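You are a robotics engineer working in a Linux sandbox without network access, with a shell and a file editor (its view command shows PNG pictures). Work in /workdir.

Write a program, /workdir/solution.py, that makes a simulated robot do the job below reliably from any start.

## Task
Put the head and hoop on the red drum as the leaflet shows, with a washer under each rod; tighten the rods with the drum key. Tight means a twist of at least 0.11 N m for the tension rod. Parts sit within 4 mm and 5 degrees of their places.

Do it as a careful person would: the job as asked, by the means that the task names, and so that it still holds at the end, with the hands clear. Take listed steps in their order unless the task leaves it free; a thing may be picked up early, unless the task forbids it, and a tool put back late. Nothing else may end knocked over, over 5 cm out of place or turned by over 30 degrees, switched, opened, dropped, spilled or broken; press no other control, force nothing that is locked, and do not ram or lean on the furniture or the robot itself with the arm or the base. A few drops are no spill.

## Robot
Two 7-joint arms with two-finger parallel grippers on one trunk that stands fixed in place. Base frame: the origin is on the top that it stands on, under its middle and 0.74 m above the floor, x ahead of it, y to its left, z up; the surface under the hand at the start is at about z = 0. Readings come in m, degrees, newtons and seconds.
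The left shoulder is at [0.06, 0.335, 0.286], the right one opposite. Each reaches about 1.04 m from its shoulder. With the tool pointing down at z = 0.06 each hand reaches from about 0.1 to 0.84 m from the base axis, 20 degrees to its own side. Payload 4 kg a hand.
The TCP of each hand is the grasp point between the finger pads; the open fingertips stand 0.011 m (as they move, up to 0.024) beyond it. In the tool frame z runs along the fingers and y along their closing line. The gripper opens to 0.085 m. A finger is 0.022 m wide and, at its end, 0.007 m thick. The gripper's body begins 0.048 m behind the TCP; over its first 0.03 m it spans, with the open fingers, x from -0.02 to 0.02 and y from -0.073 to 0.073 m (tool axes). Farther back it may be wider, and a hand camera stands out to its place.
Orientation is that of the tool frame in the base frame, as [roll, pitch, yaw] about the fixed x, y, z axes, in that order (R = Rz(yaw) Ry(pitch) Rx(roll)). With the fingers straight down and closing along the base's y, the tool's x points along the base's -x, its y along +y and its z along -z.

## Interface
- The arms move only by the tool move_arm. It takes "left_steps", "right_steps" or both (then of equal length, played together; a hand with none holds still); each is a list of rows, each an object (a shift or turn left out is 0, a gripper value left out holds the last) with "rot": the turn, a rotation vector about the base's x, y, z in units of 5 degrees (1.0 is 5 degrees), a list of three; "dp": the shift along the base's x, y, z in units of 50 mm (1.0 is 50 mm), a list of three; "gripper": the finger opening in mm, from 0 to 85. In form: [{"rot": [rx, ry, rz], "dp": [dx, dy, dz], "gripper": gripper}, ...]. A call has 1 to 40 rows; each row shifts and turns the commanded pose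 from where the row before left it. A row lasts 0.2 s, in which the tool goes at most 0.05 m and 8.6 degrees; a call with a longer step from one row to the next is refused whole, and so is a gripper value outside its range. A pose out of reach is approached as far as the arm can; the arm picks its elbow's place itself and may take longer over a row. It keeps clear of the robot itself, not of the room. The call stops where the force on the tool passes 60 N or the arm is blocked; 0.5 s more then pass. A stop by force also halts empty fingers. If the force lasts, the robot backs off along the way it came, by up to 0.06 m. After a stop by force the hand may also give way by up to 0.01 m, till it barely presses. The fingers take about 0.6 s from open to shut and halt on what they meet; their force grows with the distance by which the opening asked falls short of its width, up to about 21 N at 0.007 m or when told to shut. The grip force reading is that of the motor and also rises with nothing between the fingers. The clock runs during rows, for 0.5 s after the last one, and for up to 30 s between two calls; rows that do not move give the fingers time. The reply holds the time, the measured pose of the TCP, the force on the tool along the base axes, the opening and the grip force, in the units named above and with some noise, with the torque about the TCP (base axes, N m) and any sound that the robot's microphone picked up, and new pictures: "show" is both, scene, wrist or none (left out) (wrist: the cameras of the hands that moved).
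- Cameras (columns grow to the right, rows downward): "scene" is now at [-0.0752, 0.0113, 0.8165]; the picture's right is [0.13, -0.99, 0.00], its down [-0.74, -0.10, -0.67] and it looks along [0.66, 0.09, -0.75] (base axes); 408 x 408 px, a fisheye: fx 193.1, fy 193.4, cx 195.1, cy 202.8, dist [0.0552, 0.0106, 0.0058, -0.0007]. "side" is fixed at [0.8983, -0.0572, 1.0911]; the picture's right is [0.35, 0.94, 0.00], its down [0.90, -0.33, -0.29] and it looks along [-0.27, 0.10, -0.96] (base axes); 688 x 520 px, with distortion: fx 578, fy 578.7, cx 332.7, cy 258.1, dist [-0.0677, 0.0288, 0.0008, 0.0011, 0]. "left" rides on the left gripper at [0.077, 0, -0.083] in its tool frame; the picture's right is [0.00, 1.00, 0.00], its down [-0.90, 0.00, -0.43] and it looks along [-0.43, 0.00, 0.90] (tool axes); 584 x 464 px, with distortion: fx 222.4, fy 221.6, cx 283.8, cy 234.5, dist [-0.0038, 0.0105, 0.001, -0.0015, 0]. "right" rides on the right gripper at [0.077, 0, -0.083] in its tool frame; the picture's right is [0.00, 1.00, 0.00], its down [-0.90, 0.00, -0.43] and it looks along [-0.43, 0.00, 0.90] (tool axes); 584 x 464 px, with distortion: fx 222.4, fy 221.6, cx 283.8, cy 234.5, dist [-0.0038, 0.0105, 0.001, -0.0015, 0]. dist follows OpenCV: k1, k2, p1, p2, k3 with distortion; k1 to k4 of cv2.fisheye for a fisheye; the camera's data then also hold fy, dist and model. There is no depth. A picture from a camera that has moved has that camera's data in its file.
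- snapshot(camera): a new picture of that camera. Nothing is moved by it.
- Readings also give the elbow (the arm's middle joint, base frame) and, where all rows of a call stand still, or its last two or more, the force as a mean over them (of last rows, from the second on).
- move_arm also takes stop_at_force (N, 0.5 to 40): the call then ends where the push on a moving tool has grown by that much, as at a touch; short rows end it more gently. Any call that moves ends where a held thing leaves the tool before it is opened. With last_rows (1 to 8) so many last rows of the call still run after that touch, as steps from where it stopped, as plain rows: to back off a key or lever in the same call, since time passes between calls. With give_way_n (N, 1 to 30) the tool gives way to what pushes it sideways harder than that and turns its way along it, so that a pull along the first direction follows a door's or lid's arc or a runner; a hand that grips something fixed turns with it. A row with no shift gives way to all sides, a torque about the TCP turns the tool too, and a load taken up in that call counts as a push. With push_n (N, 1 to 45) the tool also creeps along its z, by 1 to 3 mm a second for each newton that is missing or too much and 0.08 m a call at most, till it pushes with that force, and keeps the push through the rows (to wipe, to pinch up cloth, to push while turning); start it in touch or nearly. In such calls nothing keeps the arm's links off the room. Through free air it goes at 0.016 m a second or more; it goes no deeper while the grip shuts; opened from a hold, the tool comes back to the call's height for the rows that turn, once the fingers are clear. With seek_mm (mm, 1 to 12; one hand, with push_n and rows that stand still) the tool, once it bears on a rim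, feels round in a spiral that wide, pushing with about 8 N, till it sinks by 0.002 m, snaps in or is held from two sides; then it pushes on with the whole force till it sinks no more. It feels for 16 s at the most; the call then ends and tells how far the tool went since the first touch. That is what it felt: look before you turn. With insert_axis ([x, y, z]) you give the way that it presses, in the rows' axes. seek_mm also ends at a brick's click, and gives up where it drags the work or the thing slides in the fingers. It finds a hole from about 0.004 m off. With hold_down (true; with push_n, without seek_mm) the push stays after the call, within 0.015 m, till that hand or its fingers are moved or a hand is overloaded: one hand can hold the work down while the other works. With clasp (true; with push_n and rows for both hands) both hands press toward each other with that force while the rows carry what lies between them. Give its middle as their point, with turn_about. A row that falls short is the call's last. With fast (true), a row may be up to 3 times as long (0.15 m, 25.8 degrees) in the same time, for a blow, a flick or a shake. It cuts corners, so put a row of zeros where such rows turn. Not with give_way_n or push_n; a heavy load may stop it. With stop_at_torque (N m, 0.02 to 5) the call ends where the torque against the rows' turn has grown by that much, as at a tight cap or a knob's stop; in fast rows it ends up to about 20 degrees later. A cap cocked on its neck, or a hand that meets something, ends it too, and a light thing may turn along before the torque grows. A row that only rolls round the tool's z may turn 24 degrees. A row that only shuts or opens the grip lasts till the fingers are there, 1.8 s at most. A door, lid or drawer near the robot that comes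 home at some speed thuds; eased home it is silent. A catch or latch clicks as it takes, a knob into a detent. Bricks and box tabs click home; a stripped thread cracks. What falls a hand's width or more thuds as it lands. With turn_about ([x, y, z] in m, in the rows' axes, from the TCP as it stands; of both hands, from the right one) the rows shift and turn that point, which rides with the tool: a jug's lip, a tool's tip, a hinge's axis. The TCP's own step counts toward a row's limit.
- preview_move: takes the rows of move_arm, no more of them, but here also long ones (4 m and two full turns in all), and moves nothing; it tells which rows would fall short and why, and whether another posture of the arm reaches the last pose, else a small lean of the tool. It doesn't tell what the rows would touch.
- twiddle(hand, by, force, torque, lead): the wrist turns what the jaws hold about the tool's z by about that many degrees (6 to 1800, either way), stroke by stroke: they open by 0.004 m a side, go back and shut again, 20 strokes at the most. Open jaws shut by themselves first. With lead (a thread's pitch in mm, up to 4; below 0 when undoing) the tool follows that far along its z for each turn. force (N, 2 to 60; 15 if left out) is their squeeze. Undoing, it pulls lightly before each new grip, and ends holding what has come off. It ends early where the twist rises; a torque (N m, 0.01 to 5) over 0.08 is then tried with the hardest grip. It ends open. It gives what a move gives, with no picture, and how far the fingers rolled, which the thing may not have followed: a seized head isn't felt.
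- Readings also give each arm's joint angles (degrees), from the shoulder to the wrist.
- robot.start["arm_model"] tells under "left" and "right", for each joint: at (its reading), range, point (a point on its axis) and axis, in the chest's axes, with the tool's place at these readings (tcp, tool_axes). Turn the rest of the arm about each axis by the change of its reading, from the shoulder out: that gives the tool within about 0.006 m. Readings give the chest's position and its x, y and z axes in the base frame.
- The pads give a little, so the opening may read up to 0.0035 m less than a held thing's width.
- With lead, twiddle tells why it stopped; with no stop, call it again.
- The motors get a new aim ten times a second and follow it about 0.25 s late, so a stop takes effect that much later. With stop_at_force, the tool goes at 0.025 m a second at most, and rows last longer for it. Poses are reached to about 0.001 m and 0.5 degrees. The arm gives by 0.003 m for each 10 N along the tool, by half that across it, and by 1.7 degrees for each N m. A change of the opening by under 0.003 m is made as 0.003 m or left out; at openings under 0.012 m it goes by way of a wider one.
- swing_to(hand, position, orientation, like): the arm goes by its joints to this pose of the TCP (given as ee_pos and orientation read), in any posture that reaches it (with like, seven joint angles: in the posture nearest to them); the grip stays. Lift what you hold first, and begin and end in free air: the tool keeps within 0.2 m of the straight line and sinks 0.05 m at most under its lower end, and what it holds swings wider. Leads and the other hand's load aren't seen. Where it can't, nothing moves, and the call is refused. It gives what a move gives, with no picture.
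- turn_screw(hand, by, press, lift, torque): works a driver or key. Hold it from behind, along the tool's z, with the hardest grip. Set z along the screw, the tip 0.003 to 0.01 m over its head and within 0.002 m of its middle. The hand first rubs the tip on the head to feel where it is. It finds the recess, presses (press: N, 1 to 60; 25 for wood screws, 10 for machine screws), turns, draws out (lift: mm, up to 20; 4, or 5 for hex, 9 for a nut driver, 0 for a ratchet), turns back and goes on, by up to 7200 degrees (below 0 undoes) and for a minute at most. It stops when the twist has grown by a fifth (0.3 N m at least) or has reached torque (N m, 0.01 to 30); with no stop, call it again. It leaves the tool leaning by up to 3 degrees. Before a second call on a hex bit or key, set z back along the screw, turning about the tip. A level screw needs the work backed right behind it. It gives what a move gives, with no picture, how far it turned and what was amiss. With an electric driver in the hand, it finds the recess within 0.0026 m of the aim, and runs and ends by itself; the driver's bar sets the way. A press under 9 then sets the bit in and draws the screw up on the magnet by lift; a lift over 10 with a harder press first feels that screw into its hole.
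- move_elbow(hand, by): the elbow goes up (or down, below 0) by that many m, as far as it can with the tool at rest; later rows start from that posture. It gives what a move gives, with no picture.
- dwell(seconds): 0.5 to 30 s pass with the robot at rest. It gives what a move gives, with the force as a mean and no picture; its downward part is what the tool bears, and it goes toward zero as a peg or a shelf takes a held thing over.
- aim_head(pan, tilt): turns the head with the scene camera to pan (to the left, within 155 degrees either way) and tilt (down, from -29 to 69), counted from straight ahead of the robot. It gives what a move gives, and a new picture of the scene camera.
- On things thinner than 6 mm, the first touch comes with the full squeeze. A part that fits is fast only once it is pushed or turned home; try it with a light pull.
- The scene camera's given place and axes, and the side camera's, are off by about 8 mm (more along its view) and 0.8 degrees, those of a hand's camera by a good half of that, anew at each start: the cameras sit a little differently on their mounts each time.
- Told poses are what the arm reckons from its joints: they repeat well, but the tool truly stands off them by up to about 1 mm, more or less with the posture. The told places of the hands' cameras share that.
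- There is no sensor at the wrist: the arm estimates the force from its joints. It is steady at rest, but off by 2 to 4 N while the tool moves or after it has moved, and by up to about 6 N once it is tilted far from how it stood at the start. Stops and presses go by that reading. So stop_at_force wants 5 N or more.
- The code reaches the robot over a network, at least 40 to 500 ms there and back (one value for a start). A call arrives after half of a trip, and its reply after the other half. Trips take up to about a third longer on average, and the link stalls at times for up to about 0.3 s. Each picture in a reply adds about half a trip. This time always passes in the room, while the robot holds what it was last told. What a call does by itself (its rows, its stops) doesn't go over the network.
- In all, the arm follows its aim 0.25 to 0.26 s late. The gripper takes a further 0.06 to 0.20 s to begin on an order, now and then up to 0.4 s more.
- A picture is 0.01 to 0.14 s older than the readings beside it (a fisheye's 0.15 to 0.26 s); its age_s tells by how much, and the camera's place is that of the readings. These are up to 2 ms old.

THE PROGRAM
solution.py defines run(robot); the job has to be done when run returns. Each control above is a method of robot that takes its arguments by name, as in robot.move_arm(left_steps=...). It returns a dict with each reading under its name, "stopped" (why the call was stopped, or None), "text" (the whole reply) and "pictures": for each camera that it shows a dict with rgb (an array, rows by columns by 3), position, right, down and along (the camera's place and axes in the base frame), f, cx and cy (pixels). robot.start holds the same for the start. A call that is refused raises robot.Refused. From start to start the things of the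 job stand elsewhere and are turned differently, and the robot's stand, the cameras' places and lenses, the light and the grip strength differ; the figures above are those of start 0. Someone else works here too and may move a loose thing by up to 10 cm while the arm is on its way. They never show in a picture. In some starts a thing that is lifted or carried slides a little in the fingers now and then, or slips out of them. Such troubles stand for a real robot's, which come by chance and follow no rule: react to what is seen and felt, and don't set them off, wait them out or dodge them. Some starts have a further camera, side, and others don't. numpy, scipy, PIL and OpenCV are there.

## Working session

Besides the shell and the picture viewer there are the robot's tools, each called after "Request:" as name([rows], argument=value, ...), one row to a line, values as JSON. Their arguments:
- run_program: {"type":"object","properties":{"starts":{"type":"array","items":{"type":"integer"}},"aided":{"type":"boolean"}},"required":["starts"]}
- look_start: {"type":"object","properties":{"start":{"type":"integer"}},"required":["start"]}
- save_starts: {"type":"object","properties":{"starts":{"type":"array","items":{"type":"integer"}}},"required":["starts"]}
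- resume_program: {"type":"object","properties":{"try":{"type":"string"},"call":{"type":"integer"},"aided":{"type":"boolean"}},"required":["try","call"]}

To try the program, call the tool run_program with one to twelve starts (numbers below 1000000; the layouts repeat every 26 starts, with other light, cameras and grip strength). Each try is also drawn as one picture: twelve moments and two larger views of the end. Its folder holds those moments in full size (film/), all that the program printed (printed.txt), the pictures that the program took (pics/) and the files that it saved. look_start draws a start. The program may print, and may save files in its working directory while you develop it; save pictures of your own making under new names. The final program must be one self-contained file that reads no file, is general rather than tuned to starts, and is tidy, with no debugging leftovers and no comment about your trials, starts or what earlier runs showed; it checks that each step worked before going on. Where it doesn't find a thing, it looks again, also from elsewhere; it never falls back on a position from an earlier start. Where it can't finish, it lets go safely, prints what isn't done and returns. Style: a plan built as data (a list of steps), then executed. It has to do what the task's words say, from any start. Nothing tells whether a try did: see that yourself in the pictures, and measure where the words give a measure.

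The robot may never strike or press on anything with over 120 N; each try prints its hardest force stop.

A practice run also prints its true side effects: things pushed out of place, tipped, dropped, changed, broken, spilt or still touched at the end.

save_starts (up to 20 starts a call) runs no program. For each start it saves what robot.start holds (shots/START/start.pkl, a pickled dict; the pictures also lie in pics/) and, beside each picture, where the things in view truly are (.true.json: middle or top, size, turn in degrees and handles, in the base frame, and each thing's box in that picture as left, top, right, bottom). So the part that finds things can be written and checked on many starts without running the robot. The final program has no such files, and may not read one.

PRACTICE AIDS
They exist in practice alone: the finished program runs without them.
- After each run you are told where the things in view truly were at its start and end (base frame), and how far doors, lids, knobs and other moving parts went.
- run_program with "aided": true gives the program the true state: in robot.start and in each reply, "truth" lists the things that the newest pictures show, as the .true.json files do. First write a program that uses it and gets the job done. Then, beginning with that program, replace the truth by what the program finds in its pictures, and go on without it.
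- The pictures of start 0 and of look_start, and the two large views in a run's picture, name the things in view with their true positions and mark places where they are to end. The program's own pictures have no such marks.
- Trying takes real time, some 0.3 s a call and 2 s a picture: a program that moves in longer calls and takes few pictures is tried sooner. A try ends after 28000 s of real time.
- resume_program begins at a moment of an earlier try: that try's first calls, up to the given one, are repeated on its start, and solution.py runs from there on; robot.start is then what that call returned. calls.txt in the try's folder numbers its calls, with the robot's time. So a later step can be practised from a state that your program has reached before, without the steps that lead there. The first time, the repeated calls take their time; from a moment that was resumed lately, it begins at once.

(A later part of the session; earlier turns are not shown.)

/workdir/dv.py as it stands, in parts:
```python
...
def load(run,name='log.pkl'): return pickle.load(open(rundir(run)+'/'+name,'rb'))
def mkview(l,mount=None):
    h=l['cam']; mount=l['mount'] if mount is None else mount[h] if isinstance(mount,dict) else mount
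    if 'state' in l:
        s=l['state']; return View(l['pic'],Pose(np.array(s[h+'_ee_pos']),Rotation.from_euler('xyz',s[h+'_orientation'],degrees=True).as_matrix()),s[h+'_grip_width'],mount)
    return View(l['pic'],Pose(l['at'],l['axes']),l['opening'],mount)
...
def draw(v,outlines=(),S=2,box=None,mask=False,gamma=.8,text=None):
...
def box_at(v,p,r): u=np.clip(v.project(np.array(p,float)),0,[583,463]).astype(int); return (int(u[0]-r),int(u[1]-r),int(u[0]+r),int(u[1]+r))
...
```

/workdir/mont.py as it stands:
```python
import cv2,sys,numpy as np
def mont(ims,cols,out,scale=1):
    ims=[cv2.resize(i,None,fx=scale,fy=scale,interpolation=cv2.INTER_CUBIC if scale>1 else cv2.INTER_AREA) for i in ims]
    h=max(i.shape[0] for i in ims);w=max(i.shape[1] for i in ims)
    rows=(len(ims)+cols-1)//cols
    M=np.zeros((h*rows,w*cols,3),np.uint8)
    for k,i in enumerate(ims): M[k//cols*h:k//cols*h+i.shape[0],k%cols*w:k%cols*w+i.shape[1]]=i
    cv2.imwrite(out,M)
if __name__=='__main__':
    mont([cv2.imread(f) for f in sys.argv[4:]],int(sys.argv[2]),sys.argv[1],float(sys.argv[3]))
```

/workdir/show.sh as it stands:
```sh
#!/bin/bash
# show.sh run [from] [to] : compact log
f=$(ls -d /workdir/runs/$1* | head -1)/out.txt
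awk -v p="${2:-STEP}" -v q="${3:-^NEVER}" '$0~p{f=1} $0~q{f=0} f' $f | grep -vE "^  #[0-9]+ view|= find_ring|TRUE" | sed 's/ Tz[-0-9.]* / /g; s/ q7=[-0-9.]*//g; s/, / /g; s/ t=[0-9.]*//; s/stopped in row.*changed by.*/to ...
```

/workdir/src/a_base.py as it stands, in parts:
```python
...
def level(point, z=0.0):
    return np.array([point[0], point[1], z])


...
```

```bash
cd /workdir && for s in 8 9 10 11 12 13 14 15 16 17 18; do echo "== $s"; grep -E "^PINCH|^STAIR" runs/038_start$s/out.txt | head -9 | cut -c1-220; done
```

```text
== 8
PINCH 121.5 False [('sleeved', [0.612, 0.087, 0.097], 121.0, 2), ('tension', [0.613, 0.086, 0.092], 122.0, 6)]
STAIR right 3.0
PINCH 114.3 False 
PINCH 121.5 False []
STAIR left 3.0
PINCH 114.3 False 
PINCH 121.5 False []
STAIR left 3.0
PINCH 114.3 False 
== 9
PINCH 121.5 False [('sleeved', [0.579, 0.048, 0.097], 142.0, 0), ('tension', [0.579, 0.047, 0.09], 144.0, 0)]
STAIR right 3.0
PINCH 114.3 True 
PINCH 121.5 False [('sleeved', [0.408, 0.025, 0.099], -125.0, 2), ('tension', [0.408, 0.025, 0.09], -130.0, 0)]
STAIR left 3.0
PINCH 114.3 True 
PINCH 121.5 False [('sleeved', [0.429, -0.144, 0.097], -38.0, 0), ('tension', [0.43, -0.145, 0.09], -38.0, 0)]
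STAIR left 3.0
PINCH 114.3 True 
== 10
PINCH 121.5 False [('sleeved', [0.627, -0.002, 0.097], 94.0, 0), ('tension', [0.627, -0.002, 0.084], 80.0, 1)]
STAIR right 3.0
PINCH 114.3 False 
PINCH 121.5 False [('sleeved', [0.627, -0.002, 0.097], 94.0, 0), ('tension', [0.627, -0.002, 0.084], 80.0, 1)]
STAIR right 3.0
PINCH 114.3 False 
PINCH 121.5 False [('sleeved', [0.627, -0.002, 0.097], 94.0, 0), ('tension', [0.627, -0.002, 0.084], 80.0, 1)]
STAIR right 3.0
PINCH 114.3 False 
== 11
PINCH 121.5 False [('sleeved', [0.619, 0.016, 0.097], 83.0, 0), ('tension', [0.62, 0.016, 0.09], -5.0, 0)]
STAIR right 3.0
PINCH 114.3 True 
PINCH 121.5 False [('sleeved', [0.463, 0.087, 0.097], -161.0, 0), ('tension', [0.463, 0.087, 0.09], -157.0, 0)]
STAIR left 3.0
PINCH 114.3 True 
PINCH 121.5 False [('sleeved', [0.391, -0.067, 0.098], -160.0, 11), ('tension', [0.391, -0.068, 0.092], -69.0, 12)]
STAIR left 3.0
PINCH 114.3 False 
== 12
PINCH 121.5 False [('sleeved', [0.57, 0.066, 0.097], 153.0, 0), ('tension', [0.57, 0.066, 0.09], 155.0, 0)]
STAIR right 3.0
PINCH 114.3 True 
PINCH 121.5 False [('sleeved', [0.407, 0.012, 0.097], -117.0, 0), ('tension', [0.407, 0.012, 0.09], -114.0, 0)]
STAIR left 3.0
PINCH 114.3 True 
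PINCH 121.5 False [('sleeved', [0.461, -0.152, 0.097], -27.0, 0), ('tension', [0.461, -0.151, 0.09], -28.0, 0)]
STAIR left 3.0
PINCH 114.3 True 
== 13
PINCH 121.5 False [('sleeved', [0.598, 0.056, 0.097], 128.0, 0), ('tension', [0.598, 0.056, 0.09], 128.0, 0)]
STAIR right 3.0
PINCH 114.3 True 
PINCH 121.5 False [('sleeved', [0.427, 0.078, 0.097], -146.0, 0), ('tension', [0.427, 0.078, 0.09], -136.0, 0)]
STAIR left 3.0
PINCH 114.3 True 
PINCH 121.5 False [('sleeved', [0.403, -0.093, 0.097], -145.0, 0), ('tension', [0.404, -0.093, 0.09], -58.0, 5)]
STAIR left 3.0
PINCH 114.3 False 
== 14
PINCH 121.5 False [('sleeved', [0.617, 0.066, 0.099], 99.0, 14), ('tension', [0.62, 0.063, 0.086], 56.0, 18)]
STAIR right 3.0
PINCH 114.3 False 
PINCH 121.5 False [('sleeved', [0.618, 0.064, 0.099], 100.0, 14), ('tension', [0.621, 0.063, 0.086], 56.0, 16)]
STAIR left 3.0
PINCH 114.3 False 
PINCH 121.5 False [('sleeved', [0.618, 0.063, 0.099], 102.0, 13), ('tension', [0.621, 0.061, 0.085], 56.0, 14)]
STAIR left 3.0
PINCH 114.3 False 
== 15
PINCH 121.5 False [('sleeved', [0.635, 0.084, 0.097], 108.0, 0), ('tension', [0.634, 0.084, 0.09], 107.0, 0)]
STAIR right 3.0
PINCH 114.3 True 
PINCH 121.5 False [('sleeved', [0.48, 0.162, 0.097], -162.0, 0), ('tension', [0.481, 0.162, 0.09], -163.0, 0)]
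STAIR left 3.0
PINCH 114.3 True 
PINCH 121.5 False [('sleeved', [0.402, 0.008, 0.099], -116.0, 1), ('tension', [0.403, 0.008, 0.09], -78.0, 0)]
STAIR left 3.0
PINCH 114.3 True 
== 16
PINCH 121.5 False [('sleeved', [0.585, 0.13, 0.097], 149.0, 0), ('tension', [0.585, 0.13, 0.09], 149.0, 0)]
STAIR right 3.0
PINCH 114.3 True 
PINCH 121.5 False [('sleeved', [0.418, 0.087, 0.097], -120.0, 0), ('tension', [0.417, 0.088, 0.09], -121.0, 0)]
STAIR left 3.0
PINCH 114.3 True 
PINCH 121.5 False [('sleeved', [0.46, -0.08, 0.097], -120.0, 0), ('tension', [0.46, -0.08, 0.09], -28.0, 0)]
STAIR left 3.0
PINCH 114.3 True 
== 17
PINCH 121.5 False [('sleeved', [0.583, 0.034, 0.097], 133.0, 0), ('tension', [0.583, 0.035, 0.09], 127.0, 0)]
STAIR right 3.0
PINCH 114.3 True 
PINCH 121.5 False [('sleeved', [0.413, 0.055, 0.097], -143.0, 0), ('tension', [0.412, 0.054, 0.084], -146.0, 2)]
STAIR left 3.0
PINCH 114.3 False 
PINCH 121.5 False [('sleeved', [0.413, 0.055, 0.097], -143.0, 0), ('tension', [0.412, 0.054, 0.084], -146.0, 2)]
STAIR left 3.0
PINCH 114.3 False 
== 18
PINCH 121.5 False [('sleeved', [0.607, 0.024, 0.099], 153.0, 0), ('tension', [0.608, 0.024, 0.09], 136.0, 0)]
STAIR right 3.0
PINCH 114.3 True 
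PINCH 121.5 False [('sleeved', [0.434, 0.018, 0.097], -134.0, 0), ('tension', [0.435, 0.018, 0.09], -132.0, 0)]
STAIR left 3.0
PINCH 114.3 True 
PINCH 121.5 False [('sleeved', [0.441, -0.155, 0.097], -42.0, 1), ('tension', [0.442, -0.155, 0.09], -46.0, 0)]
STAIR left 3.0
PINCH 114.3 True 
```

```bash
cd /workdir && W=200 ./show.sh 038_start10 "STEP 11 " "PRINT" | head -70
```

```text
STEP 11 put rod 1 into its lug real 342 robot 321.2
  #176 24 r [690.7 -18.9 99.4] [179.9 -10.0 -0.1] F[-1.1 1.0 -0.9] w20.5 
   = racked_rod [693.8 -17.8 0.0] d[0.9 0.4] match 0.44 view 56
  #178 4 r [692.7 -17.4 86.1] [179.9 -10.0 -0.1] F[-1.0 0.1 -0.1] w20.5 
  #179 5 r [692.8 -17.2 78.2] [179.9 -10.0 0.0] F[-0.5 1.5 -0.9] w20.5 
  #180 1 r [692.7 -17.1 78.2] [179.9 -10.0 -0.1] F[-0.7 1.6 -0.8] w5.3 
  #181 8 r [692.6 -16.8 122.7] [179.9 -10.0 0.0] F[0.2 1.2 0.5] w5.3 
  #182 11 r [602.8 -2.6 205.5] [-180.0 -10.1 3.2] F[-0.1 0.4 -0.1] w5.3 
  #184 3 r [625.2 -2.2 205.6] [-180.0 -10.1 3.2] F[-0.5 0.6 -0.4] w5.3 
   = washer_on_ear [625.7 -2.0 94.0] d[-0.2 0.1] match 0.44 view 58
  #186 4 r [624.7 -2.0 187.1] [-180.0 -10.1 3.2] F[-1.5 0.9 0.1] w5.3 
  #187 12 r [624.6 -1.7 163.4] [-180.0 -10.1 3.2] F[0.4 0.2 -0.1] w5.3 
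  #188 1 r [624.6 -1.6 163.5] [-180.0 -10.1 3.2] F[0.4 0.2 0.1] w16.1 
  #189 1 r [624.6 -1.6 163.5] [-180.0 -10.1 3.2] F[0.4 0.1 0.1] w16.1 
  #190 5 r [624.7 -1.9 146.4] [-180.0 -10.1 3.2] F[-0.9 0.1 -0.1] w16.1 
  #191 1 r [624.7 -1.9 146.5] [-180.0 -10.1 3.2] F[-0.8 0.1 -0.1] w16.1 
  #192 1 r [624.7 -1.9 146.5] [-180.0 -10.1 3.2] F[-0.8 0.2 -0.1] w0.0 
  #193 1 r [624.7 -1.9 146.4] [-180.0 -10.1 3.2] F[-0.8 0.1 -0.1] w20.0 
PINCH 121.5 False [('sleeved' [0.627 -0.002 0.097] 94.0 0) ('tension' [0.627 -0.002 0.084] 80.0 1)]
  #195 3 r [624.7 -1.9 146.4] [-180.0 -10.1 3.2] F[-0.7 0.1 -0.1] w20.0 
  #196 1 r [624.8 -1.8 145.6] [-180.0 -10.1 3.2] F[-0.9 1.0 -0.4] w20.0 
  #197 1 r [624.8 -1.9 145.4] [-180.0 -10.0 3.2] F[-0.9 0.9 -0.4] w0.0 
  #198 1 r [624.7 -1.8 145.4] [-180.0 -10.0 3.2] F[-0.9 1.0 -0.4] w20.0 
  #199 3 r [624.7 -1.8 145.4] [-180.0 -10.0 3.3] F[-0.9 1.0 -0.5] w20.0 
  #200 1 r [624.7 -1.8 145.4] [-180.0 -10.0 3.3] F[-0.9 1.0 -0.5] w20.0 
  #201 1 r [624.7 -1.8 145.4] [-180.0 -10.0 3.3] F[-0.9 1.0 -0.5] w0.0 
  #202 1 r [624.8 -1.8 145.4] [-180.0 -10.1 3.3] F[-1.0 1.0 -0.4] w20.0 
  #203 3 r [624.8 -1.8 145.4] [-180.0 -10.1 3.3] F[-1.0 1.0 -0.4] w20.0 
  #204 1 r [624.8 -2.1 144.5] [-180.0 -10.1 3.3] F[-0.6 1.0 -0.4] w20.0 
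  #205 1 r [624.8 -2.2 144.2] [179.9 -10.0 3.3] F[-0.5 0.9 -0.2] w0.0 
  #206 1 r [624.8 -2.2 144.2] [179.9 -10.0 3.3] F[-0.5 0.9 -0.3] w20.0 
  #207 3 r [625.0 -2.2 145.3] [179.9 -10.1 3.3] F[-0.2 1.0 -0.3] w20.0 
  #208 1 r [624.6 -2.1 144.1] [179.9 -10.0 3.3] F[-0.5 0.2 0.9] w20.0 
  #209 1 r [624.6 -2.1 144.1] [179.9 -10.0 3.3] F[-0.5 0.2 1.1] w0.0 
  #210 1 r [624.6 -2.1 144.1] [179.9 -10.0 3.3] F[-0.5 0.3 1.0] w20.0 
  #211 3 r [623.8 -1.8 143.9] [179.9 -10.0 3.3] F[0.5 -0.3 1.4] w20.0 
  #212 1 r [624.0 -2.0 142.7] [179.9 -10.0 3.3] F[0.7 0.2 0.9] w20.0 
  #213 1 r [624.1 -1.9 142.7] [179.9 -10.0 3.3] F[0.7 0.1 0.9] w0.0 
  #214 1 r [624.1 -1.9 142.7] [179.9 -10.0 3.3] F[0.6 0.1 1.0] w20.0 
STAIR right 3.0
  #215 5 r [623.8 -1.5 138.7] [179.9 -10.0 3.3] F[0.8 2.1 -0.6] w20.0 
  #216 1 r [623.8 -1.5 138.7] [179.9 -10.0 3.3] F[0.8 2.0 -0.5] w20.0 
  #217 1 r [623.8 -1.5 138.6] [179.9 -10.0 3.3] F[0.7 2.1 -0.5] w0.0 
  #218 1 r [623.8 -1.5 138.6] [179.9 -10.0 3.3] F[0.8 2.0 -0.5] w20.0 
PINCH 114.3 False 
```

```bash
cd /workdir && for s in 9 12 18 15 16; do echo "== $s"; grep -E "^PINCH 121|^STEP 1[4-9]|^STEP 2|^STEP re|^RECHECK|^PRINT" runs/038_start$s/out.txt | tail -n +4 | cut -c1-200; grep TWIST runs/038_start$s/out.txt | awk '{printf "%s:%s ", $2, $3}' | cut -c1-900; echo; done
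```

```text
== 9
PINCH 121.5 False [('sleeved', [0.429, -0.144, 0.097], -38.0, 0), ('tension', [0.43, -0.145, 0.09], -38.0, 0)]
STEP 14 put rod 4 into its lug real 511 robot 482.4
PINCH 121.5 False [('sleeved', [0.601, -0.123, 0.097], -38.0, 0), ('tension', [0.601, -0.123, 0.09], 52.0, 0)]
STEP 15 run rod 1 down real 568 robot 536.8
STEP 16 run rod 2 down real 828 robot 652.8
STEP 17 run rod 3 down real 1068 robot 755.8
STEP 18 run rod 4 down real 1302 robot 866.3
STEP 19 tighten rod 4 real 1373 robot 909.0
PRINT tighten rod 4: a rod turns without getting tight
PRINT tighten rod 4: the right hand did not get there
PRINT tighten rod 4: the right hand did not get there
PRINT tighten rod 4: the right hand did not get there
PRINT Not done: tighten rod 4; tighten rod 2; tighten rod 1; tighten rod 3; put the key back; move the hands clear
-1:0.01 -1:-0.01 -1:0.00 -1:0.00 -1:0.01 -1:0.01 -1:0.00 -1:-0.01 -1:0.00 -1:-0.01 -1:-0.01 -1:0.00 -1:0.00 -1:0.00 -1:0.00 -1:0.00 -1:0.00 -1:0.00 -1:0.00 -1:0.00 -1:0.00 -1:0.00 -1:0.01 -1:0.00 -1:0.01 -1:0.00 -1:0.01 -1:0.00 -1:0.00 -1:-0.01 -1:0.00 -1:-0.01 -1:0.01 -1:0.01 -1:0.00 -1:0.00 -1:0.00 -1:0.01 -1:0.00 -1:0.01 -1:0.01 -1:-0.01 -1:0.00 -1:-0.01 -1:0.00 -1:0.01 -1:0.00 -1:0.00 -1:0.00 -1:0.00 -1:0.01 -1:0.00 -1:0.00 -1:0.00 -1:0.00 -1:0.00 -1:0.01 -1:0.00 -1:0.00 -1:-0.02 -1:0.00 

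== 12
PINCH 121.5 False [('sleeved', [0.461, -0.152, 0.097], -27.0, 0), ('tension', [0.461, -0.151, 0.09], -28.0, 0)]
STEP 14 put rod 4 into its lug real 584 robot 542.5
PINCH 121.5 False [('sleeved', [0.625, -0.098, 0.099], -12.0, 2), ('tension', [0.625, -0.098, 0.09], 62.0, 0)]
STEP 15 run rod 1 down real 656 robot 610.7
STEP 16 run rod 2 down real 877 robot 727.6
STEP 17 run rod 3 down real 1154 robot 849.5
STEP 18 run rod 4 down real 1425 robot 967.0
STEP 19 tighten rod 4 real 1529 robot 1016.3
PRINT tighten rod 4: a rod turns without getting tight
PRINT tighten rod 4: the right hand did not get there
PRINT tighten rod 4: the right hand did not get there
PRINT tighten rod 4: the right hand did not get there
PRINT Not done: tighten rod 4; tighten rod 2; tighten rod 1; tighten rod 3; put the key back; move the hands clear
-0:-0.02 -0:-0.03 -0:-0.02 -0:0.00 -0:0.01 -0:0.00 -0:0.00 -0:-0.01 -0:0.01 -0:0.02 -0:-0.01 -0:0.01 -0:-0.01 -0:0.02 -0:0.03 -0:0.00 -0:0.01 -0:0.04 -0:0.01 -0:0.02 -0:0.00 -0:0.00 -0:0.01 -0:-0.02 -0:-0.01 -0:-0.02 -0:0.02 -0:0.01 -0:0.00 -0:0.02 -0:-0.01 -0:0.02 -0:-0.01 -0:0.00 -0:-0.02 -0:0.02 -0:0.01 -0:0.01 -0:0.00 -0:-0.01 0:0.01 -0:0.01 -0:-0.01 -0:0.02 -0:0.00 -0:0.01 -0:0.01 -0:-0.01 -0:0.01 -0:0.00 -0:0.00 -0:0.00 -0:-0.01 -0:0.00 -0:-0.01 -0:0.00 -0:0.00 -0:0.00 -0:-0.02 0:0.01 -0:0.00 

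== 18
PINCH 121.5 False [('sleeved', [0.441, -0.155, 0.097], -42.0, 1), ('tension', [0.442, -0.155, 0.09], -46.0, 0)]
STEP 14 put rod 4 into its lug real 579 robot 558.5
PINCH 121.5 False [('sleeved', [0.613, -0.147, 0.097], 46.0, 0), ('tension', [0.614, -0.148, 0.09], 48.0, 0)]
STEP 15 run rod 1 down real 638 robot 624.6
STEP 16 run rod 2 down real 866 robot 744.6
STEP 17 run rod 3 down real 1126 robot 856.2
STEP 18 run rod 4 down real 1385 robot 969.9
STEP 19 tighten rod 4 real 1462 robot 1016.6
PRINT tighten rod 4: a rod turns without getting tight
PRINT tighten rod 4: the right hand did not get there
PRINT tighten rod 4: the right hand did not get there
PRINT tighten rod 4: the right hand did not get there
PRINT Not done: tighten rod 4; tighten rod 2; tighten rod 1; tighten rod 3; put the key back; move the hands clear
0:0.00 0:-0.02 0:0.01 0:-0.01 0:0.00 0:-0.01 0:0.01 0:0.00 0:0.00 0:0.01 0:0.00 0:0.00 0:-0.01 0:0.00 0:0.00 0:-0.01 0:0.00 0:0.00 0:0.00 0:-0.01 0:0.00 0:-0.01 0:0.02 0:0.00 0:-0.01 0:-0.01 0:-0.02 0:0.00 0:0.00 0:0.00 0:0.01 0:0.02 0:0.00 0:0.03 0:-0.01 0:0.00 0:0.00 0:-0.01 0:0.01 0:-0.02 0:0.01 0:-0.01 0:0.00 0:0.00 0:0.01 0:0.01 0:0.00 0:-0.03 0:-0.01 0:-0.01 0:0.00 0:0.01 0:0.00 0:-0.01 0:0.00 0:-0.01 0:0.01 0:-0.01 0:0.00 0:-0.02 0:-0.01 

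== 15
PINCH 121.5 False [('sleeved', [0.402, 0.008, 0.099], -116.0, 1), ('tension', [0.403, 0.008, 0.09], -78.0, 0)]
STEP 14 put rod 4 into its lug real 505 robot 476.5
PINCH 121.5 False [('sleeved', [0.555, -0.07, 0.097], -74.0, 0), ('tension', [0.555, -0.07, 0.09], 13.0, 0)]
STEP 15 run rod 1 down real 570 robot 535.7
STEP 16 run rod 2 down real 803 robot 648.7
STEP 17 run rod 3 down real 1056 robot 754.0
STEP 18 run rod 4 down real 1300 robot 858.9
STEP 19 tighten rod 4 real 1620 robot 968.8
STEP 20 tighten rod 2 real 1857 robot 1014.5
STEP 21 tighten rod 1 real 2107 robot 1084.8
STEP 22 tighten rod 3 real 2319 robot 1152.1
STEP recheck
RECHECK 3 [('sleeved', [0.552, -0.067, 0.097], -76.0, 0), ('tension', [0.551, -0.068, 0.083], -44.0, 0), ('drum ke', [0.551, -0.068, 0.125], -132.0, 1)]
RECHECK 3 [('sleeved', [0.551, -0.067, 0.097], -76.0, 0), ('tension', [0.551, -0.068, 0.083], -48.0, 0), ('drum ke', [0.551, -0.068, 0.125], -144.0, 0)]
RECHECK 1 [('sleeved', [0.481, 0.166, 0.097], -165.0, 0), ('tension', [0.481, 0.166, 0.083], 141.0, 0), ('drum ke', [0.481, 0.166, 0.125], -127.0, 0)]
RECHECK 1 [('sleeved', [0.481, 0.166, 0.097], -165.0, 0), ('tension', [0.481, 0.166, 0.083], 138.0, 0), ('drum ke', [0.481, 0.166, 0.125], -139.0, 0)]
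STEP 23 put the key back real 2686 robot 1275.4
STEP 24 move the hands clear real 2706 robot 1289.8
2139:0.01 2146:0.01 2154:0.15 2162:0.03 2170:-0.07 2178:0.04 2186:0.08 2194:0.09 2202:0.11 2210:0.14 2218:0.15 2226:0.19 2234:0.26 2138:0.06 2146:0.00 2154:0.03 2162:0.05 2170:0.04 2178:0.07 2185:0.11 2194:0.10 2201:0.19 2209:0.17 2216:0.18 2224:0.28 2231:0.31 2138:0.00 2146:0.02 2154:-0.01 2162:0.00 2170:0.04 2178:0.10 2186:0.03 2194:0.04 2202:0.08 2210:0.10 2218:0.19 2225:0.25 2138:0.01 2146:0.03 2154:0.02 2162:0.00 2170:0.00 2178:0.01 2186:0.03 2194:0.06 2202:0.09 2210:0.13 2218:0.17 2225:0.27 2232:0.25 2238:0.00 2241:0.02 2244:0.36 2247:0.46 2235:0.00 2238:-0.01 2241:0.23 2244:0.39 

== 16
PINCH 121.5 False [('sleeved', [0.46, -0.08, 0.097], -120.0, 0), ('tension', [0.46, -0.08, 0.09], -28.0, 0)]
STEP 14 put rod 4 into its lug real 518 robot 503.5
PINCH 121.5 False [('sleeved', [0.628, -0.037, 0.097], -30.0, 0), ('tension', [0.627, -0.037, 0.09], 62.0, 0)]
STEP 15 run rod 1 down real 572 robot 561.0
STEP 16 run rod 2 down real 817 robot 683.9
STEP 17 run rod 3 down real 1073 robot 789.5
STEP 18 run rod 4 down real 1334 robot 906.6
STEP 19 tighten rod 4 real 1682 robot 1027.0
STEP 20 tighten rod 2 real 1834 robot 1063.6
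STEP 21 tighten rod 1 real 2031 robot 1125.1
STEP 22 tighten rod 3 real 2219 robot 1183.7
STEP recheck
RECHECK 3 [('sleeved', [0.628, -0.036, 0.097], -31.0, 0), ('tension', [0.628, -0.035, 0.083], 11.0, 0), ('drum ke', [0.627, -0.035, 0.125], -168.0, 1)]
RECHECK 3 [('sleeved', [0.628, -0.036, 0.097], -31.0, 0), ('tension', [0.628, -0.035, 0.083], 7.0, 0), ('drum ke', [0.628, -0.035, 0.125], -180.0, 0)]
RECHECK 1 [('sleeved', [0.417, 0.087, 0.097], -121.0, 0), ('tension', [0.417, 0.088, 0.083], -162.0, 0), ('drum ke', [0.417, 0.087, 0.125], -161.0, 1)]
RECHECK 1 [('sleeved', [0.417, 0.087, 0.097], -122.0, 0), ('tension', [0.417, 0.088, 0.083], -167.0, 0), ('drum ke', [0.417, 0.088, 0.125], -174.0, 0)]
STEP 23 put the key back real 2558 robot 1306.5
STEP 24 move the hands clear real 2583 robot 1322.1
2138:-0.01 2146:0.00 2154:0.00 2162:0.01 2170:0.02 2178:0.04 2186:0.05 2194:0.02 2202:0.12 2210:0.18 2217:0.25 2131:0.02 2139:0.02 2147:0.06 2155:0.04 2163:0.04 2171:0.04 2179:0.04 2187:0.05 2194:0.15 2201:0.14 2209:0.20 2216:0.22 2138:0.12 2146:0.00 2154:0.07 2161:-0.05 2169:0.01 2177:-0.01 2185:0.03 2193:0.02 2201:0.08 2209:0.11 2217:0.20 2225:0.28 2138:-0.01 2146:0.00 2154:-0.01 2162:0.00 2170:0.01 2178:0.03 2186:-0.01 2194:0.06 2202:0.09 2209:0.12 2217:0.24 2224:0.32 2220:0.00 2224:-0.03 2227:0.27 2230:0.35 2220:0.00 2224:0.00 2226:0.29 2229:0.26 
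```

```bash
cd /workdir && awk '/STEP 18 /{f=1} f' runs/038_start9/out.txt | grep -v "view" | head -34 | cut -c1-230; echo ...; awk '/PRINT tighten rod 4: a rod/{f=1} f' runs/038_start9/out.txt | grep -v view | head -30 | cut -c1-260
```

```text
STEP 18 run rod 4 down real 1302 robot 866.3
  #476 t=868.0 1 l [428.1, -142.9, 156.7] [-179.8, -0.3, 176.0] F[0.8, -2.1, 0.4] Tz0.26 w17.9 q7=103.1 
  #477 t=869.2 3 l [428.3, -142.6, 182.1] [-179.7, -0.2, 176.0] F[1.1, -2.6, -1.9] Tz0.03 w17.9 q7=104.3 
  #478 t=875.4 28 l [449.8, 419.3, 279.8] [-180.0, -0.3, 0.2] F[0.3, -1.7, 0.9] Tz0.23 w17.9 q7=3.1 
  #479 t=881.5 27 r [426.9, -142.0, 179.3] [-179.8, -0.1, 175.8] F[0.9, -0.1, -0.6] Tz0.08 w24.1 q7=127.0 
  #481 t=883.0 4 r [429.9, -141.7, 164.8] [-179.8, -0.1, 175.8] F[-0.2, 0.3, -0.4] Tz0.08 w24.1 q7=126.2 
  #482 t=884.3 4 r [430.1, -142.5, 157.1] [-179.8, -0.2, 175.8] F[0.5, -0.5, 0.1] Tz0.08 w24.1 q7=125.7 
  #483 t=885.3 1 r [430.1, -142.7, 157.2] [-179.8, -0.2, 175.8] F[0.4, -1.1, 0.5] Tz0.08 w7.2 q7=125.7 
  #484 t=886.2 2 r [430.1, -142.9, 157.2] [179.9, -0.3, -177.9] F[0.1, -1.9, -0.4] Tz0.03 w6.8 q7=131.2 
  #485 t=887.0 1 r [430.0, -142.8, 157.2] [179.9, -0.3, -177.9] F[0.2, -2.2, -0.4] Tz0.03 w6.8 q7=131.2 
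  #486 t=888.6 5 r [430.1, -142.4, 175.7] [179.8, -0.3, -178.0] F[0.1, -1.0, -1.0] Tz0.06 w6.8 q7=132.5 
  #487 t=891.4 10 r [656.3, -166.1, 189.5] [179.7, 0.0, 142.3] F[1.2, -0.1, 0.1] Tz0.19 w6.8 q7=115.0 
  #489 t=892.4 2 r [599.1, -121.6, 188.2] [179.7, 0.1, 142.3] F[1.2, -0.5, 0.6] Tz0.06 w6.8 q7=107.2 
  #490 t=893.6 3 r [599.7, -122.2, 177.8] [179.7, -0.1, 142.3] F[1.2, -0.7, 0.5] Tz0.07 w6.8 q7=107.2 
  #491 t=896.1 10 r [601.1, -122.7, 163.4] [179.8, 0.1, 142.3] F[1.5, -3.5, 7.0] Tz0.23 w6.8 q7=106.7 
  #492 t=897.7 1 r [601.1, -122.7, 163.3] [179.8, 0.0, 142.3] F[1.8, -0.8, 1.6] Tz0.19 w24.1 q7=106.8 
  #493 t=898.5 1 r [599.5, -122.0, 163.2] [179.7, 0.0, 142.4] F[2.1, -1.0, 1.9] Tz0.18 w24.1 q7=106.7 
  #494 t=899.2 1 r [600.4, -121.7, 163.2] [-179.8, -0.3, 142.4] F[1.9, -1.2, 1.5] Tz0.09 w24.1 q7=106.9 
  #495 t=900.4 1 r [600.5, -121.7, 163.2] [-179.8, -0.3, 142.4] F[1.9, -1.2, 1.5] Tz0.1 w6.8 q7=106.9 
  #496 t=904.6 10 r [599.3, -123.3, 161.8] [-179.8, -0.1, -120.8] F[0.5, -0.5, 0.2] Tz0.07 w56.4 q7=175.3 >> right hand out of reach, approached as far as the arm can: row 7 (row 7: joint 7 at its end (1 is at the shoul
  #497 t=905.4 1 r [598.8, -122.2, 162.6] [-179.9, -0.2, -120.8] F[0.3, -0.2, 0.3] Tz0.08 w56.4 q7=175.2 
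  #498 t=907.2 3 r [599.4, -122.1, 162.9] [-179.8, -0.1, -120.3] F[0.5, 0.6, 0.8] Tz0.1 w46.4 q7=175.6 >> right hand out of reach, approached as far as the arm can: row 2 (row 2: joint 7 at its end (1 is at the shoul
  #499 t=908.0 1 r [599.4, -122.1, 162.9] [-179.8, -0.1, -120.3] F[0.6, 0.7, 1.0] Tz0.09 w46.4 q7=175.6 
TWIST -1 0.01 w46.4
  #500 t=909.0 2 r [599.4, -122.1, 162.9] [-179.8, -0.1, -120.3] F[0.5, 0.7, 0.9] Tz0.1 w46.4 q7=175.6 
STEP 19 tighten rod 4 real 1373 robot 909.0
  #501 t=910.1 10 r [598.3, -122.3, 162.9] [-179.8, -0.1, -120.3] F[0.6, 0.6, 0.7] Tz0.06 w56.0 q7=175.4 >> right hand out of reach, approached as far as the arm can: row 2 (row 2: joint 7 at its end (1 is at the shoul
  #502 t=911.6 1 r [599.6, -122.0, 162.0] [-179.8, -0.1, -120.8] F[0.3, 0.4, 0.2] Tz0.19 w56.0 q7=175.1 
  #503 t=914.0 6 r [600.0, -122.0, 162.6] [-179.8, 0.2, -120.7] F[1.7, 2.2, 0.9] Tz0.05 w46.4 q7=175.2 >> right hand out of reach, approached as far as the arm can: row 2 (row 2: joint 7 at its end (1 is at the shoul
  #504 t=914.8 1 r [600.0, -122.0, 162.6] [-179.8, 0.2, -120.7] F[1.6, 2.2, 1.2] Tz0.06 w46.4 q7=175.2 
TWIST -1 -0.01 w46.4
  #505 t=916.0 10 r [599.4, -122.7, 161.6] [179.9, -0.2, -120.7] F[0.6, 0.0, 0.0] Tz0.09 w56.0 q7=175.4 >> right hand out of reach, approached as far as the arm can: row 2 (row 2: joint 7 at its end (1 is at the shoul
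  #506 t=916.7 1 r [600.5, -122.2, 162.9] [179.9, -0.1, -120.8] F[0.2, -0.2, 0.2] Tz0.12 w56.0 q7=175.6 
  #507 t=918.4 6 r [600.4, -122.1, 163.0] [179.9, -0.1, -120.7] F[0.3, -0.2, 0.3] Tz0.11 w46.4 q7=175.6 >> right hand out of reach, approached as far as the arm can: row 2 (row 2: joint 7 at its end (1 is at the shoul
...
PRINT tighten rod 4: a rod turns without getting tight
  #685 t=1131.7 1 r [599.4, -121.9, 163.3] [-179.4, 0.1, -120.4] F[0.4, -0.6, 0.1] Tz0.2 w46.0 q7=175.2 
  #686 t=1133.0 3 r [597.8, -121.5, 187.7] [-179.4, 0.1, -120.4] F[0.5, -0.7, -0.8] Tz-0.12 w46.0 q7=175.7 
  #687 t=1134.0 1 l [449.8, 419.1, 279.8] [-180.0, -0.3, 0.1] F[0.5, -1.9, 1.7] Tz0.21 w24.1 q7=3.1 
  #688 t=1134.9 3 l [449.8, 419.1, 279.8] [-180.0, -0.3, 0.1] F[0.5, -1.8, 1.7] Tz0.21 w24.1 q7=3.1 r [597.0, -121.8, 195.7] [-179.4, 0.1, -120.9] F[0.8, -1.5, -0.4] Tz0.04 w46.0 q7=175.4 >> right hand out of reach, approached as far as the arm can: row 2 (row
  #689 t=1135.9 35 r [594.6, -121.1, 220.5] [-179.2, 0.5, -121.4] F[1.0, -0.3, -1.3] Tz0.1 w46.0 q7=175.1 >> right hand out of reach, approached as far as the arm can: row 2 (row 2: joint 6, 7 at its end (1 is at the sh
PRINT tighten rod 4: the right hand did not get there
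  #690 t=1136.7 1 l [449.8, 419.1, 279.8] [-180.0, -0.3, 0.1] F[0.5, -1.8, 1.7] Tz0.21 w24.1 q7=3.1 r [594.5, -121.0, 220.2] [-179.2, 0.4, -121.4] F[1.0, -0.3, -1.2] Tz0.1 w46.0 q7=175.1 
  #691 t=1137.5 34 r [592.6, -121.0, 237.5] [-179.0, 0.7, -121.4] F[0.5, 0.5, -0.5] Tz-0.14 w46.0 q7=175.3 >> right hand out of reach, approached as far as the arm can: row 1 (row 1: joint 6, 7 at its end (1 is at the sh
PRINT tighten rod 4: the right hand did not get there
  #692 t=1138.2 1 l [449.8, 419.1, 279.8] [-180.0, -0.3, 0.1] F[0.5, -1.8, 1.7] Tz0.21 w24.1 q7=3.1 r [592.7, -121.1, 237.3] [-179.0, 0.7, -121.4] F[0.5, 0.6, -0.5] Tz-0.14 w46.0 q7=175.3 
  #693 t=1139.1 34 r [591.0, -120.4, 247.2] [-178.9, 0.8, -121.8] F[0.3, 1.1, 0.3] Tz0.05 w46.0 q7=175.1 >> right hand out of reach, approached as far as the arm can: row 1 (row 1: joint 6, 7 at its end (1 is at the sh
PRINT tighten rod 4: the right hand did not get there
GAVEUP tighten rod 4
   TRUE shell [0.504, -0.047, 0.05] y-173.0 t0; head [0.503, -0.047, 0.093] y75.0 t0; hoop [0.503, -0.046, 0.098] y-83.0 t0; washer [0.579, 0.049, 0.097] y141.0 t0; washer [0.408, 0.028, 0.097] y-128.0 t0; washer [0.429, -0.143, 0.097] y-38.0 t0; washer [0.6, 
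  #697 t=1140.1 1 l [449.8, 419.1, 279.8] [-180.0, -0.3, 0.1] F[0.5, -1.8, 1.7] Tz0.21 w24.1 q7=3.1 r [591.2, -120.7, 247.5] [-178.8, 0.8, -121.9] F[0.3, 0.8, 0.4] Tz0.11 w46.0 q7=175.1 
  #698 t=1147.1 32 r [450.1, -421.3, 280.5] [179.9, 0.1, -0.1] F[0.8, -0.4, -0.4] Tz0.17 w46.0 q7=-12.0 
PRINT Not done: tighten rod 4; tighten rod 2; tighten rod 1; tighten rod 3; put the key back; move the hands clear
```

```bash
cd /workdir && awk '/STEP 15 /{f=1} f' runs/038_start9/out.txt | grep -v "view" | head -24 | cut -c1-200; echo; awk '/STEP 19 /{f=1} f' runs/038_start15/out.txt | grep -v "view" | head -14 | cut -c1-200
```

```text
STEP 15 run rod 1 down real 568 robot 536.8
  #361 t=541.2 19 l [694.9, 142.7, 104.0] [179.9, 0.1, -0.1] F[0.0, -0.7, 2.3] Tz0.23 w24.1 q7=-29.5 
  #363 t=542.7 4 l [694.2, 145.5, 89.2] [179.9, 0.1, -0.2] F[0.5, -2.3, 1.6] Tz0.32 w24.1 q7=-29.7 
  #364 t=544.1 4 l [694.6, 146.2, 81.6] [180.0, 0.1, -0.1] F[0.5, -1.8, 1.0] Tz0.28 w24.1 q7=-29.8 
  #365 t=545.2 1 l [694.5, 146.1, 81.4] [179.9, 0.1, -0.2] F[0.5, -1.8, 0.9] Tz0.28 w6.8 q7=-29.8 
  #366 t=546.8 5 l [694.5, 145.6, 104.0] [179.9, 0.0, -0.2] F[0.1, -3.4, -0.9] Tz0.09 w6.8 q7=-29.3 
  #367 t=550.2 13 l [536.5, -6.9, 190.6] [-180.0, -0.1, 52.0] F[1.6, -2.5, -0.5] Tz0.2 w6.8 q7=-98.3 
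  #369 t=551.3 2 l [579.8, 48.6, 187.6] [-180.0, 0.3, 52.4] F[0.4, -2.0, 0.1] Tz0.2 w6.8 q7=-91.9 
  #370 t=552.4 3 l [579.8, 49.6, 178.5] [-179.9, 0.2, 52.4] F[1.4, -1.2, 1.3] Tz0.29 w6.8 q7=-92.1 
  #371 t=553.6 3 l [580.0, 48.5, 178.1] [-179.9, 0.2, 52.4] F[1.8, -1.8, 0.9] Tz0.24 w6.8 q7=-92.1 
  #372 t=556.1 10 l [580.2, 48.2, 162.9] [-180.0, 0.1, 52.4] F[-0.1, -0.2, 6.6] Tz0.31 w6.8 q7=-92.4 
  #373 t=557.5 1 l [580.0, 48.4, 162.8] [-179.9, 0.2, 52.4] F[0.9, -0.5, 2.1] Tz0.3 w24.1 q7=-92.3 
  #374 t=558.3 1 l [580.1, 48.4, 162.9] [-179.9, 0.2, 52.4] F[0.9, -0.5, 2.0] Tz0.3 w24.1 q7=-92.3 
  #375 t=559.0 1 l [579.0, 48.2, 162.6] [179.8, -0.3, 52.4] F[1.1, -0.4, 2.4] Tz0.15 w24.1 q7=-92.7 
  #376 t=560.2 1 l [579.0, 48.2, 162.8] [179.8, -0.3, 52.4] F[1.3, -0.5, 2.6] Tz0.15 w6.8 q7=-92.7 
  #377 t=563.9 9 l [579.7, 48.0, 163.1] [-180.0, -0.4, -127.8] F[-0.5, -2.7, 0.7] Tz0.15 w6.8 q7=64.9 
  #378 t=567.6 10 l [579.3, 47.1, 162.9] [179.9, 0.0, 52.2] F[1.2, -3.1, 0.2] Tz0.15 w55.6 q7=-54.5 
  #379 t=568.3 1 l [578.9, 48.8, 162.0] [179.8, 0.0, 52.2] F[1.0, -3.0, 0.4] Tz0.2 w55.6 q7=-54.4 
  #380 t=572.3 10 l [579.2, 47.8, 162.4] [-180.0, -0.6, -128.1] F[-0.3, -4.0, 1.3] Tz0.16 w6.8 q7=70.0 
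  #381 t=575.8 10 l [579.3, 48.4, 161.8] [179.9, -0.1, 52.2] F[0.1, -1.9, 0.5] Tz0.14 w56.4 q7=-48.6 
  #382 t=579.6 10 l [579.6, 48.2, 161.6] [179.9, -0.5, -128.0] F[-1.0, -3.6, 0.1] Tz0.16 w6.8 q7=69.8 
  #383 t=583.7 10 l [579.3, 48.4, 161.5] [179.9, 0.0, 52.5] F[1.2, -0.8, 2.0] Tz0.19 w55.6 q7=-48.9 
  #384 t=587.7 10 l [579.3, 48.2, 160.6] [-179.9, -0.6, -128.0] F[-1.2, -5.8, 0.4] Tz0.21 w6.8 q7=69.7 
  #385 t=591.2 10 l [579.5, 48.7, 160.6] [179.9, -0.1, 52.5] F[-0.3, -1.9, 0.0] Tz0.11 w56.4 q7=-48.8 

STEP 19 tighten rod 4 real 1620 robot 968.8
  #514 t=970.4 5 l [553.9, -67.6, 156.9] [-179.7, 0.0, -136.4] F[0.1, -3.2, -0.4] Tz0.19 w6.8 q7=77.4 
  #515 t=971.4 1 l [553.9, -64.9, 155.8] [179.9, 0.3, -136.1] F[0.7, -0.4, -0.4] Tz0.18 w24.0 q7=77.4 
TWIST 2139 0.01 w6.8
  #516 t=973.5 6 l [554.8, -66.2, 156.4] [-179.7, 0.1, -143.9] F[3.1, -1.9, -1.1] Tz0.12 w7.2 q7=84.7 
  #517 t=974.7 1 l [554.2, -65.1, 156.4] [179.9, -0.2, -143.9] F[0.8, 0.0, -0.3] Tz0.11 w24.0 q7=85.0 
TWIST 2146 0.01 w7.2
  #518 t=976.9 6 l [554.8, -66.3, 156.3] [-179.6, 0.0, -151.8] F[1.8, -3.6, -0.1] Tz0.19 w7.2 q7=92.3 
  #519 t=977.9 1 l [553.9, -65.0, 156.1] [179.7, 0.0, -151.8] F[-0.9, 0.8, -1.4] Tz0.04 w24.0 q7=92.4 
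TWIST 2154 0.15 w7.2
  #520 t=980.0 6 l [554.7, -66.6, 156.5] [-179.9, 0.2, -160.0] F[1.7, -3.2, -0.8] Tz0.19 w7.2 q7=100.1 
  #521 t=981.0 1 l [553.3, -64.7, 155.9] [-179.8, 0.1, -160.0] F[0.4, 2.0, -0.9] Tz0.16 w24.0 q7=99.9 
TWIST 2162 0.03 w7.2
  #522 t=983.2 6 l [554.2, -67.0, 156.7] [-179.6, 0.3, -167.9] F[3.3, -2.9, 0.3] Tz0.07 w7.2 q7=107.3 
```

```bash
cd /workdir && cat dv.py | head -60; cat t10.py | head -40
```

```text
# offline helpers
import glob,pickle,time,numpy as np,cv2
from mont import mont
for f in sorted(glob.glob('/workdir/src/[a-y]_*.py')): exec(compile(open(f).read(),f,'exec'))
def rundir(run): return sorted(glob.glob(f'/workdir/runs/{run}*'))[0]
def load(run,name='log.pkl'): return pickle.load(open(rundir(run)+'/'+name,'rb'))
def mkview(l,mount=None):
    h=l['cam']; mount=l['mount'] if mount is None else mount[h] if isinstance(mount,dict) else mount
    if 'state' in l:
        s=l['state']; return View(l['pic'],Pose(np.array(s[h+'_ee_pos']),Rotation.from_euler('xyz',s[h+'_orientation'],degrees=True).as_matrix()),s[h+'_grip_width'],mount)
    return View(l['pic'],Pose(l['at'],l['axes']),l['opening'],mount)
_x=np.load('/workdir/cal0.npy'); M0={'right':_x[:6],'left':_x[6:12]}
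def draw(v,outlines=(),S=2,box=None,mask=False,gamma=.8,text=None):
    im=(255*(v.rgb[...,::-1]/255)**gamma).astype(np.uint8)
    if mask: im[v.open_sight<.5]=im[v.open_sight<.5]//2+np.array([0,60,0],np.uint8)
    x0,y0,x1,y1=box or (0,0,im.shape[1],im.shape[0])
    im=cv2.copyMakeBorder(im,200,200,200,200,cv2.BORDER_CONSTANT)[y0+200:y1+200,x0+200:x1+200]
    im=cv2.resize(im,None,fx=S,fy=S,interpolation=cv2.INTER_CUBIC if S>=1 else cv2.INTER_AREA)
    for k,o in enumerate(outlines):
        for u in v.project(o[:,:3]): cv2.circle(im,tuple(np.round(((u-[x0,y0]+.5)*S-.5)*16).astype(int).tolist()),16 if S>2.5 else 10,[(0,255,0),(0,0,255),(0,255,255),(255,255,0)][k%4],-1,cv2.LINE_AA,4)
    if text: cv2.putText(im,str(text),(3,14),0,.45,(0,255,255),1)
    return im
def box_at(v,p,r): u=np.clip(v.project(np.array(p,float)),0,[583,463]).astype(int); return (int(u[0]-r),int(u[1]-r),int(u[0]+r),int(u[1]+r))
mm=lambda x:np.round(np.array(x)*1000,2).tolist()
def tru(l,name): return [t for t in l['truth'] if t['name']==name]
from dv import *
import os
def collect():
    R=[]
    for d in sorted(glob.glob('runs/03[345]_start*')):
        if not os.path.exists(d+'/log.pkl'): continue
        for i,l in enumerate(pickle.load(open(d+'/log.pkl','rb'))):
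            for f in l.get('fits',[]):
                l['id']=f"{d[5:8]}_{d.split('start')[1]} v{i}"; R.append((l,f))
    return R
def truepos(l,f):
    name,g,yaw,at,m=f
    if name=='ear_shape':
        h=tru(l,'drum hoop')
        if not h: return None
        c=np.array(h[0]['centre']); a=h[0]['yaw']+45; a=yaw+wrap(a-yaw,90); return level(c,g[2])+LUG_CIRCLE*heading(a)
    n={'washer_shape':'sleeved washer','racked_rod':'tension rod','<lambda>':'tension rod','key_shape':'drum key','rack_end':None}[name]
    c=[np.array(t['centre']) for t in tru(l,n)]
    c=[x for x in c if norm(level(x-g))<.008 and x[2]<.135]
    return min(c,key=lambda x:x[2]) if c else None
if __name__=='__main__':
    R=collect(); pickle.dump(R,open('v/fits.pkl','wb'))
    G={}
    for l,f in R:
        t=truepos(l,f)
        if t is None: continue
        e=f[3]-t; side=side_and_lean(l['axes'])[0]
        G.setdefault((f[0],l['tag'][:8],'rack' if f[1][2]<.05 and f[1][0]>.64 else 'drum'),[]).append((e@heading(side)*1e3,e@heading(side+90)*1e3,f[4],l['id']))
    for k,v in G.items():
        a=np.array([x[:3] for x in v]); print(k,len(v),'mean',a.mean(0).round(2),'sd',a.std(0).round(2),'min match',np.sort(a[:,2])[:4].round(2))
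        print('     ',[(x[3],round(x[0],1),round(x[1],1),round(float(x[2]),2)) for x in v if abs(x[0])>1.5 or abs(x[1])>2 or x[2]<.26])
```

```bash
cd /workdir && cat > t13.py <<'E'
from dv import *
import sys
ims=[]
for s,k in ((8,0),(10,0),(11,2),(13,2),(14,0),(17,1),(9,0),(12,1)):
    L=load(f'038_start{s}')
    idx=[i for i,l in enumerate(L) if any(f[0]=='washer_on_ear' for f in l.get('fits',[]))][k]
    f=[f for f in L[idx]['fits'] if f[0]=='washer_on_ear'][0]
    for j in (idx-1,idx):
        v=mkview(L[j]); ims.append(draw(v,[],S=3,box=box_at(v,level(f[3],.085),45),text=f'{s} rod{k}'))
cv2.imwrite('v/a.png',np.vstack([np.hstack(ims[i:i+4]) for i in range(0,16,4)]))
E
python3 t13.py
```

```text
(no output)
```

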